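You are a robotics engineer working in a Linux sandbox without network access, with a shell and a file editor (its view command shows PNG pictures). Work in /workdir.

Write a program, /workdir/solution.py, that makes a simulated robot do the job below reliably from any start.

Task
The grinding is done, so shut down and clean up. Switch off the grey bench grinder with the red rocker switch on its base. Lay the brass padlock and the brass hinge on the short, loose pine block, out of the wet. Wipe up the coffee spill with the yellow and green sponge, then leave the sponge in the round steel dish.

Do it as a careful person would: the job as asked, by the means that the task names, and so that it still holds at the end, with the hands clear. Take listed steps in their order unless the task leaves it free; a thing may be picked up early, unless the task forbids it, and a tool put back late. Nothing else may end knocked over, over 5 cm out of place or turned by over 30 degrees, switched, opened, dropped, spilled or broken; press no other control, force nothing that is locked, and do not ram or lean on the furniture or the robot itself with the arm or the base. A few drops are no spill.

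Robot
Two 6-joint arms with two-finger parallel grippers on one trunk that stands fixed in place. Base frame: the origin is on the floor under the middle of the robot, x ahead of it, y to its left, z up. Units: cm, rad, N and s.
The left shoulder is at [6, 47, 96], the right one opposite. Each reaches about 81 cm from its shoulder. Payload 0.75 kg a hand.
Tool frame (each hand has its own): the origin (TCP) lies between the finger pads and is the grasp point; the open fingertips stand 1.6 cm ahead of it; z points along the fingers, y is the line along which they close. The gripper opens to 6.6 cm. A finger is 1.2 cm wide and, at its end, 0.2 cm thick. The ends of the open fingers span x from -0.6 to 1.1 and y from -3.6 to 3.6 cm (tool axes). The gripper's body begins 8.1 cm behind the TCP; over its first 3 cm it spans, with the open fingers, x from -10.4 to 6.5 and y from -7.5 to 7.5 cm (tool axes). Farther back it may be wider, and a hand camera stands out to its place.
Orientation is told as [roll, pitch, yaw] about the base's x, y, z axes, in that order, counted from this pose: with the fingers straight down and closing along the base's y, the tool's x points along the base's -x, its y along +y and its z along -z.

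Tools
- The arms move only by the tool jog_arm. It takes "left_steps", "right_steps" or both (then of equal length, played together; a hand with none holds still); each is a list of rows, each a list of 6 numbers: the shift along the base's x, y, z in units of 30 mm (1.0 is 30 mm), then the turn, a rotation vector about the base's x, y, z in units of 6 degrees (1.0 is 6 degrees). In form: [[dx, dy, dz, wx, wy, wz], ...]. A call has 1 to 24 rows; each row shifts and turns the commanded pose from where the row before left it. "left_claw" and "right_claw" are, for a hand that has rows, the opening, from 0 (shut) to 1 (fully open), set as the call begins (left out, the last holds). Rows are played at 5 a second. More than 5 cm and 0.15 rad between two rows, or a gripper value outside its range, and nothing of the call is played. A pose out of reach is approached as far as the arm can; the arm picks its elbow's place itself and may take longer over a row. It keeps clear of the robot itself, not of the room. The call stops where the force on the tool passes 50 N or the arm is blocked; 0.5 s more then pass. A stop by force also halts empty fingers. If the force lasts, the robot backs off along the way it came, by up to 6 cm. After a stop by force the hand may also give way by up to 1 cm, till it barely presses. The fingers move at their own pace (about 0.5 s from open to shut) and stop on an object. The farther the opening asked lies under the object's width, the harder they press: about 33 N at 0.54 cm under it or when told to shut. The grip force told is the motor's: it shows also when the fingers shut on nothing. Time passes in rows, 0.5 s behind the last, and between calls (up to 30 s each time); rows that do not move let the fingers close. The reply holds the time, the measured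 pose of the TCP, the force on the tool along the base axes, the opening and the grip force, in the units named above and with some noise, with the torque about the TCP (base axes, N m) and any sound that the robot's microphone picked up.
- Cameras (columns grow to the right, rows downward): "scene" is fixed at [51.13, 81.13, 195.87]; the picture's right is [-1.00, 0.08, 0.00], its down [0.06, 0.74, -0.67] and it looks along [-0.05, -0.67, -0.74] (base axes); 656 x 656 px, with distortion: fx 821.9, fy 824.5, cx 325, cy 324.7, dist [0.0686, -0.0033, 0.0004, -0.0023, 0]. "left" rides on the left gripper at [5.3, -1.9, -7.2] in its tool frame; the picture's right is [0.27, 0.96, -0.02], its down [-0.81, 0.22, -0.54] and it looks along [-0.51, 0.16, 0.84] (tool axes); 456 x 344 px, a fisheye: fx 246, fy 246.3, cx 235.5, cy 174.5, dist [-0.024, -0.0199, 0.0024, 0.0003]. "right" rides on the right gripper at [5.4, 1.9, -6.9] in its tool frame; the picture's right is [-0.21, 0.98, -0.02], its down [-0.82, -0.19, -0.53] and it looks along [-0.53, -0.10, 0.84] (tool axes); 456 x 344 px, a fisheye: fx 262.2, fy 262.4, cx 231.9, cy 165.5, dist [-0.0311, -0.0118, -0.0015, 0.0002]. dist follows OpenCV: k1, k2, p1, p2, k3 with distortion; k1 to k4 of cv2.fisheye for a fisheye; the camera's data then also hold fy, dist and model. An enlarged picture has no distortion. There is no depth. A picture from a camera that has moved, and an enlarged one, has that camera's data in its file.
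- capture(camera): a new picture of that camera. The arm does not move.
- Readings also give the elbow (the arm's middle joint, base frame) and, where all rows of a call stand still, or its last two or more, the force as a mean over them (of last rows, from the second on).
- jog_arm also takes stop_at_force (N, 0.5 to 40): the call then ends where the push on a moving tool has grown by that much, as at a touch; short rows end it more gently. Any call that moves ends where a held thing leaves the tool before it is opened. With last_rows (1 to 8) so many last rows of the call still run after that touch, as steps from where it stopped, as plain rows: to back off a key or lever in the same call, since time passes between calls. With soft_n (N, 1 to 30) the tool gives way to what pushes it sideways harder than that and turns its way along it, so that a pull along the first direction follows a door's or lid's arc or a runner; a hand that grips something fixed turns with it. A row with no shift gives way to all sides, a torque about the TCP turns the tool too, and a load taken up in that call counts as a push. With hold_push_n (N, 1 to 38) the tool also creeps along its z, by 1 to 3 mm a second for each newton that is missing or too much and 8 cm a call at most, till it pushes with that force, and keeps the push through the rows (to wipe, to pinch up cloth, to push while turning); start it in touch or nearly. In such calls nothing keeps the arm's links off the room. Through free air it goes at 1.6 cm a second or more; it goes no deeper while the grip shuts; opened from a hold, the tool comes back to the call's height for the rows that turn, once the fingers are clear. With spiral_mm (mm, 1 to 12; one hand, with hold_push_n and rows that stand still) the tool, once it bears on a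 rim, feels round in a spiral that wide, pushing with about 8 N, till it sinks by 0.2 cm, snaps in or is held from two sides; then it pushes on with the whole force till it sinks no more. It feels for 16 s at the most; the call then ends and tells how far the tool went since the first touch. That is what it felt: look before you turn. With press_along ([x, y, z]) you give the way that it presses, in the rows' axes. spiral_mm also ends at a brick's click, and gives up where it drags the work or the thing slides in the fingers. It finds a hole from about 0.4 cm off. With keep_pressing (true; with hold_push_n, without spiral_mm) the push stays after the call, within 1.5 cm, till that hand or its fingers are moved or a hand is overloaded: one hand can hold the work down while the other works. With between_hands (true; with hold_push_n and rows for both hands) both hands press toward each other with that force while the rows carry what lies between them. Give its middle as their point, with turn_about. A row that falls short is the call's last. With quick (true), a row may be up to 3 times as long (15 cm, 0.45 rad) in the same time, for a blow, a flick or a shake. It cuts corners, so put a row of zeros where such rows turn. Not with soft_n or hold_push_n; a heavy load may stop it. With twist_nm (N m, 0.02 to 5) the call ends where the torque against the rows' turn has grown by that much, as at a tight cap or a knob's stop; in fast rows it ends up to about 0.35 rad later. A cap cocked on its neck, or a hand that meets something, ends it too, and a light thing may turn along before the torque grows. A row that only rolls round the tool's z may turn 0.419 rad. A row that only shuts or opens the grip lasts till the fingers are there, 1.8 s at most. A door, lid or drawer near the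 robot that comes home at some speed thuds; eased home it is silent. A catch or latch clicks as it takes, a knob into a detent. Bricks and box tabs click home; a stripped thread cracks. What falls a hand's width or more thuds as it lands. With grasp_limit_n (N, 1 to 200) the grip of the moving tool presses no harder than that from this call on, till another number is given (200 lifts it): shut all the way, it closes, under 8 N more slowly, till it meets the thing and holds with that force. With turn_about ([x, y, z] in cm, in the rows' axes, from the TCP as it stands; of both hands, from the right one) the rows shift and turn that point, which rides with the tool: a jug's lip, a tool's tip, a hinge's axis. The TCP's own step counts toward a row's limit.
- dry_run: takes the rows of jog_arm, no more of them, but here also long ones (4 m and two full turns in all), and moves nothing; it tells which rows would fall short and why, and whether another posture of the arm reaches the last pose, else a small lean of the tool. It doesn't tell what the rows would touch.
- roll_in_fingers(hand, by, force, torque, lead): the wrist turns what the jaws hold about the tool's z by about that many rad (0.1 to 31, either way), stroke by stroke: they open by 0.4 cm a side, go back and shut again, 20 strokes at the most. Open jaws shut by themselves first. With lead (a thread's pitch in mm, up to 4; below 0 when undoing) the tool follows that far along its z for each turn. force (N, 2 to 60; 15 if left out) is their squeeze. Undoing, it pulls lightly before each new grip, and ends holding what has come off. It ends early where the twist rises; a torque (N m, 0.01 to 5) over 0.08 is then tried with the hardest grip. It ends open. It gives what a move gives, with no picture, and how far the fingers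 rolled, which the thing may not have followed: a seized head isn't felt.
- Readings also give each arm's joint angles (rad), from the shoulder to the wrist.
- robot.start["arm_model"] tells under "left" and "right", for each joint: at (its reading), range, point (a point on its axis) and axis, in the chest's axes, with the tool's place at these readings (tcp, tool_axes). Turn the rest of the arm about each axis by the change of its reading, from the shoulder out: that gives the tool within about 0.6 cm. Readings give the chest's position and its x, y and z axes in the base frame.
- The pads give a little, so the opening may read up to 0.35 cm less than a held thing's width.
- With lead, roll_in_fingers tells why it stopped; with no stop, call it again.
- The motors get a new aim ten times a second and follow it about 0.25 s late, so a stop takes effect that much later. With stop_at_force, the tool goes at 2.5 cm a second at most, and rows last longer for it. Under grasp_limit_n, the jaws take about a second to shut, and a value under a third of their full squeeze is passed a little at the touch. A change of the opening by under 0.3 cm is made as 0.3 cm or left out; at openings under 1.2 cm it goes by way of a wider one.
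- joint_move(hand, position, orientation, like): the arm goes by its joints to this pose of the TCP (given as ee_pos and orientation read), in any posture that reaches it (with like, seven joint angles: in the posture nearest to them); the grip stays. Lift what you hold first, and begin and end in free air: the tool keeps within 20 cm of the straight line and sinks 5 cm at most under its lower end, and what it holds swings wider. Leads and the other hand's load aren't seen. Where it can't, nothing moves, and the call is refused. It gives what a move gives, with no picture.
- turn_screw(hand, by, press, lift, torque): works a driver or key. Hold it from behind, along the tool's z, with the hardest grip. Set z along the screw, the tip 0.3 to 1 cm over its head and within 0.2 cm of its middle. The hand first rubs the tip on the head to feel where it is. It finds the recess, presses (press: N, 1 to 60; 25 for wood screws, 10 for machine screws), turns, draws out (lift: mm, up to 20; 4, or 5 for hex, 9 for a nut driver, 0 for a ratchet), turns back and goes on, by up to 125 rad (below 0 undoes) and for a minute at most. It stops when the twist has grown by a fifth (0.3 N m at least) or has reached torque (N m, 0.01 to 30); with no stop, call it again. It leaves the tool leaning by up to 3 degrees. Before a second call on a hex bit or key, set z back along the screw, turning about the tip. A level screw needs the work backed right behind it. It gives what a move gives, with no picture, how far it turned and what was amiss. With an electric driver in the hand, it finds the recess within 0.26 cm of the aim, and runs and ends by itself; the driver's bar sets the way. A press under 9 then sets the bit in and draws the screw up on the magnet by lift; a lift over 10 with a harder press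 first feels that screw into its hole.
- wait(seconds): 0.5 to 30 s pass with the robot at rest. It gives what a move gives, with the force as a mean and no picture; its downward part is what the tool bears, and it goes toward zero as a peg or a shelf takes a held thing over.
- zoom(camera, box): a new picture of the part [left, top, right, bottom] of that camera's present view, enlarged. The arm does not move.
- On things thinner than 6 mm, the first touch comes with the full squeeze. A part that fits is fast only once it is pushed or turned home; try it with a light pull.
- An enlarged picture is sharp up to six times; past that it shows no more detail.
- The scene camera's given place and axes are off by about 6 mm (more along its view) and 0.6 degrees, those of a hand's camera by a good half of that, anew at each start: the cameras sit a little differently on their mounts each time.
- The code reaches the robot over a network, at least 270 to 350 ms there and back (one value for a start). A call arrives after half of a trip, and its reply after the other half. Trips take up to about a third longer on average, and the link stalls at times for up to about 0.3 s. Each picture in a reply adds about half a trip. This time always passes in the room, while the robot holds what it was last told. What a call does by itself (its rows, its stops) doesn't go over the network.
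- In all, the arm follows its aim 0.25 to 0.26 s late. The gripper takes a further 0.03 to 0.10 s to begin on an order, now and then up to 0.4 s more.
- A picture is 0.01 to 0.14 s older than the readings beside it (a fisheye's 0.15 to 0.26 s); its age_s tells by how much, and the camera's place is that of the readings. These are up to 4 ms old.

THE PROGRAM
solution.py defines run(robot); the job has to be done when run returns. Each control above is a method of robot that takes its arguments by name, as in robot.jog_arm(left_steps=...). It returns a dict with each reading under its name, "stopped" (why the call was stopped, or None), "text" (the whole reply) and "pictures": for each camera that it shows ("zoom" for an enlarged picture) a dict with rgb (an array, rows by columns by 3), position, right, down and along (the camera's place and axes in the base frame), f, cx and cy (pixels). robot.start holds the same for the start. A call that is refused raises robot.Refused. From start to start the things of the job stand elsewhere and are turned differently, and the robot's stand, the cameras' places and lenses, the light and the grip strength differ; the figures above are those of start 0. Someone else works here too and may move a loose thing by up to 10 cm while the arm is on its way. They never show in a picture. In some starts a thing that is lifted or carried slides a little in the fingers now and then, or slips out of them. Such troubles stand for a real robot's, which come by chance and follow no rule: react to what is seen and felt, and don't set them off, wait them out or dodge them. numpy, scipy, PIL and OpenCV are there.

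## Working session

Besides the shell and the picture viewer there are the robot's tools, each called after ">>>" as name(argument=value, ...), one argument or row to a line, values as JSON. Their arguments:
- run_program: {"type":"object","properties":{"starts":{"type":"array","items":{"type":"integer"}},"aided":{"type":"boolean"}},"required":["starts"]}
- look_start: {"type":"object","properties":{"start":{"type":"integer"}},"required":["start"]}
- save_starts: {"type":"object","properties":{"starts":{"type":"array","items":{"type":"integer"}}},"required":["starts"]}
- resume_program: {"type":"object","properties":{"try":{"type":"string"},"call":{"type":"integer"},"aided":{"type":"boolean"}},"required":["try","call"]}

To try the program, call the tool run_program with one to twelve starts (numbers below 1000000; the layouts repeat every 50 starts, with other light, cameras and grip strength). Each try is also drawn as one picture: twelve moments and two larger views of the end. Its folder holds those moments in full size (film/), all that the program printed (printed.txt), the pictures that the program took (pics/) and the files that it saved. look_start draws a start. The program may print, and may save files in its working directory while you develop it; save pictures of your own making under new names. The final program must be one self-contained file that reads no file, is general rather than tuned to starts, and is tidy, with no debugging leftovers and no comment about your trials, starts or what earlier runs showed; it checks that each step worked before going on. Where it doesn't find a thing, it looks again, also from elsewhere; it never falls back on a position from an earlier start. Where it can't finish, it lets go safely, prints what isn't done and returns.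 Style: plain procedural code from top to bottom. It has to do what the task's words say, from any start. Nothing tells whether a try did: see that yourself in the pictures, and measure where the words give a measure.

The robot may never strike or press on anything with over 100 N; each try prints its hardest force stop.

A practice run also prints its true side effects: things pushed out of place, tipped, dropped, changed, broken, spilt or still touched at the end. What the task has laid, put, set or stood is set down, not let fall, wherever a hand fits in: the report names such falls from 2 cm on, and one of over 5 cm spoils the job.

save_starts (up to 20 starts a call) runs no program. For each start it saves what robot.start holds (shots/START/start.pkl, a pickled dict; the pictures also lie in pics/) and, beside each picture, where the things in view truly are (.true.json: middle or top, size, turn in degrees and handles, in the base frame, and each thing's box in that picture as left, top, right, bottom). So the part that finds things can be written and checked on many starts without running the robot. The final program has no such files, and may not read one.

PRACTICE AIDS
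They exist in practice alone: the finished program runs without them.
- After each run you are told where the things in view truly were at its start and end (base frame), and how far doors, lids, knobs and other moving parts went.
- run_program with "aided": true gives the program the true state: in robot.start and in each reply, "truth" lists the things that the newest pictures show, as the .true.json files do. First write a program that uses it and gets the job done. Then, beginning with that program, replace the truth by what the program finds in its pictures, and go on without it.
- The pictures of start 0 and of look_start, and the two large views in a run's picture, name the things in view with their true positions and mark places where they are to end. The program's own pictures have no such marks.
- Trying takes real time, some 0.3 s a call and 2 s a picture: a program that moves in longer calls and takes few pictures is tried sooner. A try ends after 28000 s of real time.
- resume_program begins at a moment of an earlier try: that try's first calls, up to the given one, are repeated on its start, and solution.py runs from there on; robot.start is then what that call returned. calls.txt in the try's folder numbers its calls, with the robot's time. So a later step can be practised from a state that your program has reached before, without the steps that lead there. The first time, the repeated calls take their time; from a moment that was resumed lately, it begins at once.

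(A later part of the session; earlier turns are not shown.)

>>> run_program(
  starts=[34,36,37,38,89,100,101,119],
)

```text
start 34: the program ran to its end; ended at 526 s after 289 calls; force stops 0; side effects: none; picture: runs/041_start34/film.png
truly, at the start (base frame, cm): bench grinder switch middle [80.9, -27.4, 89.8], turned to 7.0 degrees (shut -7.0, open 7.0); padlock middle [33.9, 24.0, 87.8], turned 76.0 degrees; pine block middle [37.7, 3.7, 89.2], turned 66.0 degrees; hinge middle [31.5, 34.5, 87.3], turned -39.0 degrees; sponge middle [46.7, -31.7, 88.6]; steel parts dish middle [65.2, -25.1, 89.2], turned 0.0 degrees; bench charger plug middle [56.2, 2.9, 87.7], turned -101.0 degrees; sanding block middle [57.0, 9.6, 88.5], turned -3.0 degrees; thick screw middle [57.4, 30.0, 87.3], turned 22.0 degrees; bench battery charger middle [63.9, 21.0, 89.5], turned -83.0 degrees; steel plate middle [43.1, 44.8, 87.4], turned -149.0 degrees; thick screw middle [58.2, 35.3, 87.3], turned -43.0 degrees; driver chuck middle [65.2, 33.1, 106.0], turned to 0.0 degrees (shut 0.0, open 360.0)
truly, at the end (base frame, cm): bench grinder switch middle [80.9, -27.4, 89.8], turned to -7.0 degrees (shut -7.0, open 7.0); padlock middle [33.8, 4.1, 92.2], turned 22.0 degrees; pine block middle [37.6, 3.6, 89.2], turned 65.0 degrees; hinge middle [40.1, 4.2, 91.7], turned -116.0 degrees; sponge middle [65.1, -25.1, 89.0]; steel parts dish middle [65.0, -24.8, 89.2], turned 1.0 degrees
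truly, parts that move: bench grinder switch turns from -7 (shut) to 7 (open) degrees: 7 at the start, -7 to 7 on the way, -7 at the end; driver chuck turns from 0 (shut) to 360 (open) degrees: 0 at the start, 0 to 0 on the way, 0 at the end; bench grinder wheels turns from 0 (shut) to 180 (open) degrees: 567396 at the start, 567396 to 1.30861e+06 on the way, 1.30861e+06 at the end; right started screw slides from 0 (shut) to 22 (open) mm: 0 at the start, 0 to 0 on the way, 0 at the end; driver trigger slides from 0 (shut) to 7 (open) mm: -0 at the start, -0 to -0 on the way, -0 at the end; middle workbench drawer slides from 0 (shut) to 515 (open) mm: 0 at the start, 0 to 0 on the way, 0 at the end; middle started screw slides from 0 (shut) to 22 (open) mm: 0 at the start, 0 to 0 on the way, 0 at the end; left started screw slides from 0 (shut) to 22 (open) mm: 0 at the start, 0 to 0 on the way, 0 at the end
dish1 P0.00 l:pad T1 P1.39 H0.63 l:hin FAIL H0.62 l:hin T1 H1.30 |2.1/2 2.6/3 4.2/0 r:spo LEFT(wipe 3.8 8N) wet0 T1 g0.00 wet0 wet0 P0.60 l:pad FAIL P0.60 l:pad FAIL P0.59 SEARCH P0.59 l:pad FAIL P0.59 l:pad FAIL P0.60 H1.25 Not done: lay the padlock on the block

start 36: the program ran to its end; ended at 391 s after 231 calls; force stops 0; side effects: none; picture: runs/041_start36/film.png
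truly, at the start (base frame, cm): bench grinder switch middle [81.7, -33.1, 88.6], turned to 7.0 degrees (shut -7.0, open 7.0); padlock middle [46.8, 14.1, 86.6], turned -17.0 degrees; pine block middle [34.8, -2.2, 88.0], turned 173.0 degrees; hinge middle [36.5, 18.9, 86.2], turned 156.0 degrees; sponge middle [45.8, -39.4, 87.5]; steel parts dish middle [68.4, -20.6, 88.1], turned -114.0 degrees; sanding block middle [59.4, 4.9, 87.3], turned -3.0 degrees; bench charger plug middle [59.8, -2.1, 86.5], turned -95.0 degrees; bench battery charger middle [66.0, 15.8, 88.3], turned -85.0 degrees; thick screw middle [56.5, 30.4, 86.2], turned 5.0 degrees; thick screw middle [62.5, 24.5, 86.2], turned -7.0 degrees; thick screw middle [55.3, 34.8, 86.2], turned -32.0 degrees; driver chuck middle [67.0, 30.8, 104.8], turned to 0.0 degrees (shut 0.0, open 360.0); measuring jug middle [63.3, -72.3, 97.1], turned -122.0 degrees; steel plate middle [42.8, 47.7, 86.2], turned -83.0 degrees; driver trigger middle [73.8, 29.9, 100.4], slid to -0.0 (shut 0.0, open 0.7)
truly, at the end (base frame, cm): bench grinder switch middle [81.7, -33.1, 88.7], turned to -7.0 degrees (shut -7.0, open 7.0); padlock middle [39.1, -2.2, 91.0], turned -9.0 degrees; pine block middle [34.6, -2.1, 88.0], turned 173.0 degrees; hinge middle [32.0, -2.1, 90.6], turned -7.0 degrees; sponge middle [67.4, -20.9, 87.9]; steel parts dish middle [67.4, -20.7, 88.1], turned -120.0 degrees
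truly, parts that move: bench grinder switch turns from -7 (shut) to 7 (open) degrees: 7 at the start, -7 to 7 on the way, -7 at the end; driver chuck turns from 0 (shut) to 360 (open) degrees: 0 at the start, 0 to 0 on the way, 0 at the end; driver trigger slides from 0 (shut) to 7 (open) mm: -0 at the start, -0 to -0 on the way, -0 at the end; bench grinder wheels turns from 0 (shut) to 180 (open) degrees: 567568 at the start, 567568 to 1.22534e+06 on the way, 1.22534e+06 at the end
P0.43 l:pad T1 P1.23 H0.63 l:hin T1 H1.18 |2.0/1 3.7/-0 LEFT(grip_sponge 3.5 9N) r:spo LEFT(wipe 3.7 8N) wet0 T1 g0.32 g0.25 g0.02 wet0 wet0 P1.22 H1.17 All done.

start 37: the program ran to its end; ended at 369 s after 217 calls; force stops 0; side effects: none; picture: runs/041_start37/film.png
truly, at the start (base frame, cm): bench grinder switch middle [76.7, -30.9, 88.5], turned to 7.0 degrees (shut -7.0, open 7.0); padlock middle [42.5, 34.8, 86.4], turned 33.0 degrees; pine block middle [41.2, 3.3, 87.9], turned 96.0 degrees; hinge middle [29.6, 29.8, 86.1], turned 85.0 degrees; sponge middle [32.3, -31.4, 87.3]; steel parts dish middle [61.5, -15.2, 87.9], turned 43.0 degrees; bench charger plug middle [57.7, 1.7, 86.4], turned -113.0 degrees; sanding block middle [58.6, 7.7, 87.2], turned -6.0 degrees; thick screw middle [51.5, 30.8, 86.0], turned 56.0 degrees; bench battery charger middle [63.5, 18.7, 88.2], turned -88.0 degrees
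truly, at the end (base frame, cm): bench grinder switch middle [76.7, -30.9, 88.5], turned to -7.0 degrees (shut -7.0, open 7.0); padlock middle [41.2, -1.4, 90.8], turned 95.0 degrees; pine block middle [41.2, 3.3, 87.9], turned 96.0 degrees; hinge middle [40.8, 8.1, 90.5], turned 95.0 degrees; sponge middle [61.7, -15.3, 87.7]; steel parts dish middle [61.6, -15.4, 87.9], turned 43.0 degrees
truly, parts that move: bench grinder switch turns from -7 (shut) to 7 (open) degrees: 7 at the start, -7 to 7 on the way, -7 at the end; bench grinder wheels turns from 0 (shut) to 180 (open) degrees: 578374 at the start, 578374 to 1.14685e+06 on the way, 1.14685e+06 at the end; right started screw slides from 0 (shut) to 22 (open) mm: 0 at the start, 0 to 0 on the way, 0 at the end; driver chuck turns from 0 (shut) to 360 (open) degrees: 0 at the start, 0 to 0 on the way, 0 at the end; middle started screw slides from 0 (shut) to 22 (open) mm: 0 at the start, 0 to 0 on the way, 0 at the end; left started screw slides from 0 (shut) to 22 (open) mm: 0 at the start, 0 to 0 on the way, 0 at the end; driver trigger slides from 0 (shut) to 7 (open) mm: -0 at the start, -0 to -0 on the way, -0 at the end; middle workbench drawer slides from 0 (shut) to 515 (open) mm: 0 at the start, 0 to 0 on the way, 0 at the end
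P0.40 l:pad T1 P1.45 H0.53 l:hin T1 H1.48 |2.5/0 4.2/1 r:spo wet0 T1 g0.42 g0.35 g0.06 wet0 wet0 P1.44 H1.48 All done.

start 38: the program ran to its end; ended at 430 s after 256 calls; force stops 0; side effects: none; picture: runs/041_start38/film.png
truly, at the start (base frame, cm): bench grinder switch middle [76.8, -36.9, 87.9], turned to 7.0 degrees (shut -7.0, open 7.0); padlock middle [44.5, 26.8, 85.8], turned 44.0 degrees; pine block middle [39.5, -3.7, 87.3], turned 13.0 degrees; hinge middle [33.9, 11.2, 85.5], turned -66.0 degrees; sponge middle [44.1, -40.1, 86.8]; steel parts dish middle [64.5, -26.2, 87.4], turned 55.0 degrees; sanding block middle [58.2, 1.4, 86.6], turned -5.0 degrees; thick screw middle [52.9, 26.4, 85.5], turned -24.0 degrees; bench charger plug middle [59.8, -6.8, 85.8], turned -95.0 degrees; bench battery charger middle [63.0, 12.6, 87.6], turned -87.0 degrees; thick screw middle [53.1, 30.8, 85.5], turned -41.0 degrees; steel plate middle [38.6, 40.6, 85.5], turned -72.0 degrees; thick screw middle [61.7, 26.0, 85.5], turned -12.0 degrees; driver chuck middle [66.3, 29.3, 104.1], turned to 0.0 degrees (shut 0.0, open 360.0)
truly, at the end (base frame, cm): bench grinder switch middle [76.8, -36.9, 87.9], turned to -7.0 degrees (shut -7.0, open 7.0); padlock middle [43.8, -2.5, 90.2], turned 14.0 degrees; pine block middle [39.5, -3.7, 87.3], turned 13.0 degrees; hinge middle [35.6, -4.8, 89.9], turned -167.0 degrees; sponge middle [64.3, -26.5, 87.2]; steel parts dish middle [64.2, -26.0, 87.4], turned 54.0 degrees; steel plate middle [38.6, 40.6, 85.5], turned -72.0 degrees
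truly, parts that move: bench grinder switch turns from -7 (shut) to 7 (open) degrees: 7 at the start, -7 to 7 on the way, -7 at the end; driver chuck turns from 0 (shut) to 360 (open) degrees: 0 at the start, 0 to 0 on the way, 0 at the end; bench grinder wheels turns from 0 (shut) to 180 (open) degrees: 651956 at the start, 651956 to 1.23973e+06 on the way, 1.23973e+06 at the end; right started screw slides from 0 (shut) to 22 (open) mm: 0 at the start, 0 to 0 on the way, 0 at the end; driver trigger slides from 0 (shut) to 7 (open) mm: -0 at the start, -0 to -0 on the way, -0 at the end; middle started screw slides from 0 (shut) to 22 (open) mm: 0 at the start, 0 to 0 on the way, 0 at the end; driver pack gauge button slides from 0 (shut) to 2 (open) mm: -0 at the start, -0 to -0 on the way, -0 at the end
P0.00 l:pad T1 P1.13 H0.00 l:hin T1 H1.35 |1.6/5 2.0/4 2.8/3 2.9/4 |1.9/-0 3.5/1 4.0/-2 LEFT(grip_sponge 3.5 9N) r:spo wet0 T1 g0.26 g0.23 g0.29 g0.29 g0.00 wet0 wet0 P1.13 H1.34 All done.

start 89: the program ran to its end; ended at 446 s after 269 calls; force stops 0; side effects: none; picture: runs/041_start89/film.png
truly, at the start (base frame, cm): bench grinder switch middle [83.1, 22.4, 88.5], turned to 7.0 degrees (shut -7.0, open 7.0); padlock middle [47.0, 64.9, 86.5], turned -23.0 degrees; pine block middle [31.6, 49.8, 87.9], turned -121.0 degrees; hinge middle [43.4, 55.6, 86.0], turned 25.0 degrees; sponge middle [43.4, 13.6, 87.3]; steel parts dish middle [62.1, 36.5, 87.9], turned -6.0 degrees; sanding block middle [55.3, 54.8, 87.2], turned 20.0 degrees; bench charger plug middle [64.3, 46.0, 86.4], turned -83.0 degrees; bench battery charger middle [59.4, 68.0, 88.2], turned -75.0 degrees; thick screw middle [50.3, 73.6, 86.0], turned 37.0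 degrees
truly, at the end (base frame, cm): bench grinder switch middle [83.1, 22.4, 88.5], turned to -7.0 degrees (shut -7.0, open 7.0); padlock middle [34.3, 52.7, 90.9], turned -120.0 degrees; pine block middle [31.3, 49.2, 87.9], turned -120.0 degrees; hinge middle [30.6, 47.7, 90.4], turned 58.0 degrees; sponge middle [61.2, 35.8, 87.8]; steel parts dish middle [61.2, 36.2, 87.9], turned -16.0 degrees
truly, parts that move: bench grinder switch turns from -7 (shut) to 7 (open) degrees: 7 at the start, -7 to 7 on the way, -7 at the end; bench grinder wheels turns from 0 (shut) to 180 (open) degrees: 580089 at the start, 580089 to 1.44671e+06 on the way, 1.44671e+06 at the end; driver trigger slides from 0 (shut) to 7 (open) mm: -0 at the start, -0 to -0 on the way, -0 at the end; driver chuck turns from 0 (shut) to 360 (open) degrees: 0 at the start, 0 to 0 on the way, 0 at the end; driver pack gauge button slides from 0 (shut) to 2 (open) mm: -0 at the start, -0 to -0 on the way, -0 at the end
dish1 P0.30 l:pad T1 P1.51 H0.51 l:hin T1 H1.35 |2.0/1 3.8/-3 LEFT(grip_sponge 3.7 8N) l:spo wet0 T1 g0.27 g0.26 g0.28 g0.23 g0.28 g0.29 g0.00 wet0 wet0 P1.50 H1.36 All done.

start 100: the program ran to its end; ended at 401 s after 236 calls; force stops 0; side effects: none; picture: runs/041_start100/film.png
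truly, at the start (base frame, cm): bench grinder switch middle [81.6, -23.5, 88.7], turned to 7.0 degrees (shut -7.0, open 7.0); padlock middle [46.0, 29.2, 86.7], turned 108.0 degrees; pine block middle [40.2, 6.2, 88.1], turned 54.0 degrees; hinge middle [30.1, 20.7, 86.3], turned -4.0 degrees; sponge middle [37.5, -34.4, 87.5]; steel parts dish middle [66.9, -10.1, 88.1], turned -73.0 degrees; measuring jug middle [66.8, -64.7, 97.2], turned -57.0 degrees; sanding block middle [58.1, 12.0, 87.4], turned 3.0 degrees; driver chuck middle [60.0, 34.7, 104.9], turned to 0.0 degrees (shut 0.0, open 360.0); thick screw middle [51.4, 36.4, 86.3], turned 61.0 degrees; bench battery charger middle [61.3, 23.6, 88.4], turned -79.0 degrees; bench charger plug middle [63.3, 1.3, 86.6], turned -80.0 degrees; steel plate middle [36.5, 46.0, 86.3], turned -34.0 degrees
truly, at the end (base frame, cm): bench grinder switch middle [81.6, -23.5, 88.7], turned to -7.0 degrees (shut -7.0, open 7.0); padlock middle [37.1, 2.5, 91.1], turned 53.0 degrees; pine block middle [40.2, 6.2, 88.1], turned 54.0 degrees; hinge middle [42.0, 8.2, 90.7], turned -126.0 degrees; sponge middle [66.1, -10.3, 87.9]; steel parts dish middle [65.9, -10.4, 88.1], turned -68.0 degrees; steel plate middle [36.5, 46.0, 86.3], turned -34.0 degrees
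truly, parts that move: bench grinder switch turns from -7 (shut) to 7 (open) degrees: 7 at the start, -7 to 7 on the way, -7 at the end; driver chuck turns from 0 (shut) to 360 (open) degrees: 0 at the start, 0 to 0 on the way, 0 at the end; bench grinder wheels turns from 0 (shut) to 180 (open) degrees: 681456 at the start, 681456 to 1.57587e+06 on the way, 1.57587e+06 at the end; driver trigger slides from 0 (shut) to 7 (open) mm: -0 at the start, -0 to -0 on the way, -0 at the end; driver pack gauge button slides from 0 (shut) to 2 (open) mm: -0 at the start, -0 to -0 on the way, -0 at the end
dish1 P0.33 l:pad T1 P1.28 H0.45 l:hin T1 H1.21 |2.7/1 4.0/-2 r:spo wet0 T1 g0.01 wet0 wet0 P1.28 H1.22 All done.

start 101: the program ran to its end; ended at 400 s after 234 calls; force stops 0; side effects: none; picture: runs/041_start101/film.png
truly, at the start (base frame, cm): bench grinder switch middle [80.9, -31.3, 87.9], turned to 7.0 degrees (shut -7.0, open 7.0); padlock middle [42.7, 27.3, 85.8], turned -80.0 degrees; pine block middle [42.3, 3.1, 87.3], turned 163.0 degrees; hinge middle [34.9, 15.0, 85.4], turned 112.0 degrees; sponge middle [51.4, -36.2, 86.7]; steel parts dish middle [63.6, -27.0, 87.3], turned -45.0 degrees; sanding block middle [57.7, 4.4, 86.6], turned 2.0 degrees; thick screw middle [50.8, 25.4, 85.4], turned 18.0 degrees; bench charger plug middle [60.7, -4.9, 85.8], turned -82.0 degrees; bench battery charger middle [61.1, 16.1, 87.6], turned -80.0 degrees; driver chuck middle [58.6, 28.7, 104.1], turned to 0.0 degrees (shut 0.0, open 360.0); steel plate middle [33.7, 38.1, 85.5], turned -82.0 degrees; thick screw middle [54.2, 29.9, 85.4], turned 1.0 degrees; thick screw middle [47.6, 35.0, 85.4], turned -95.0 degrees
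truly, at the end (base frame, cm): bench grinder switch middle [80.9, -31.3, 87.9], turned to -7.0 degrees (shut -7.0, open 7.0); padlock middle [46.5, 0.5, 90.2], turned 162.0 degrees; pine block middle [42.3, 3.1, 87.3], turned 163.0 degrees; hinge middle [40.1, 3.5, 89.8], turned -16.0 degrees; sponge middle [62.5, -26.4, 87.1]; steel parts dish middle [62.5, -26.2, 87.3], turned -32.0 degrees; steel plate middle [33.7, 38.1, 85.5], turned -82.0 degrees
truly, parts that move: bench grinder switch turns from -7 (shut) to 7 (open) degrees: 7 at the start, -7 to 7 on the way, -7 at the end; driver chuck turns from 0 (shut) to 360 (open) degrees: 0 at the start, 0 to 0 on the way, 0 at the end; bench grinder wheels turns from 0 (shut) to 180 (open) degrees: 572370 at the start, 572370 to 1.4491e+06 on the way, 1.4491e+06 at the end; driver trigger slides from 0 (shut) to 7 (open) mm: -0 at the start, -0 to -0 on the way, -0 at the end; middle started screw slides from 0 (shut) to 22 (open) mm: 0 at the start, 0 to 0 on the way, 0 at the end
dish1 P0.41 l:pad T1 P1.30 H0.63 l:hin T1 H1.46 |2.2/1 3.5/-2 4.1/-3 LEFT(grip_sponge 3.6 8N) r:spo wet0 T1 g0.00 wet0 wet0 P1.30 H1.46 All done.

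start 119: the program ran to its end; ended at 420 s after 244 calls; force stops 0; side effects: none; picture: runs/041_start119/film.png
truly, at the start (base frame, cm): bench grinder switch middle [81.6, -25.7, 87.9], turned to 7.0 degrees (shut -7.0, open 7.0); padlock middle [37.7, 19.8, 85.8], turned 29.0 degrees; pine block middle [32.2, 9.4, 87.3], turned 124.0 degrees; hinge middle [38.4, 30.4, 85.4], turned 53.0 degrees; sponge middle [36.7, -29.4, 86.7]; steel parts dish middle [71.2, -17.2, 87.3], turned -30.0 degrees; sanding block middle [58.6, 10.1, 86.6], turned 2.0 degrees; bench charger plug middle [61.9, 4.8, 85.8], turned -96.0 degrees; bench battery charger middle [61.9, 21.8, 87.6], turned -80.0 degrees; driver chuck middle [58.2, 39.5, 104.1], turned to 0.0 degrees (shut 0.0, open 360.0); thick screw middle [46.6, 40.0, 85.4], turned -118.0 degrees; thick screw middle [58.9, 29.9, 85.4], turned 7.0 degrees; steel plate middle [37.2, 45.9, 85.5], turned -130.0 degrees
truly, at the end (base frame, cm): bench grinder switch middle [81.6, -25.7, 87.9], turned to -7.0 degrees (shut -7.0, open 7.0); padlock middle [34.5, 5.7, 90.2], turned 124.0 degrees; pine block middle [32.2, 9.4, 87.3], turned 124.0 degrees; hinge middle [29.2, 13.8, 89.8], turned 125.0 degrees; sponge middle [70.8, -17.0, 87.1]; steel parts dish middle [70.6, -17.1, 87.3], turned -27.0 degrees
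truly, parts that move: bench grinder switch turns from -7 (shut) to 7 (open) degrees: 7 at the start, -7 to 7 on the way, -7 at the end; driver chuck turns from 0 (shut) to 360 (open) degrees: 0 at the start, 0 to 0 on the way, 0 at the end; bench grinder wheels turns from 0 (shut) to 180 (open) degrees: 573400 at the start, 573400 to 1.34768e+06 on the way, 1.34768e+06 at the end; driver trigger slides from 0 (shut) to 7 (open) mm: -0 at the start, -0 to -0 on the way, -0 at the end; driver pack gauge button slides from 0 (shut) to 2 (open) mm: -0 at the start, -0 to -0 on the way, -0 at the end; right started screw slides from 0 (shut) to 22 (open) mm: 0 at the start, 0 to 0 on the way, 0 at the end; middle started screw slides from 0 (shut) to 22 (open) mm: 0 at the start, 0 to 0 on the way, 0 at the end
dish1 P0.32 l:pad T1 P1.19 H0.44 l:hin T1 H1.25 |1.7/2 3.7/-2 LEFT(grip_sponge 3.5 8N) r:spo LEFT(wipe 3.8 7N) LEFT(wipe 3.0 12N) LEFT(wipe 3.6 9N) LEFT(wipe 3.5 8N) LEFT(wipe 3.9 8N) LEFT(wipe 3.8 8N) LEFT(wipe 3.5 14N) LEFT(wipe 3.7 8N) LEFT(wipe 3.7 8N) wet0 T1 g0.07 g0.03 wet0 wet0 P1.19 H1.25 All done.
```

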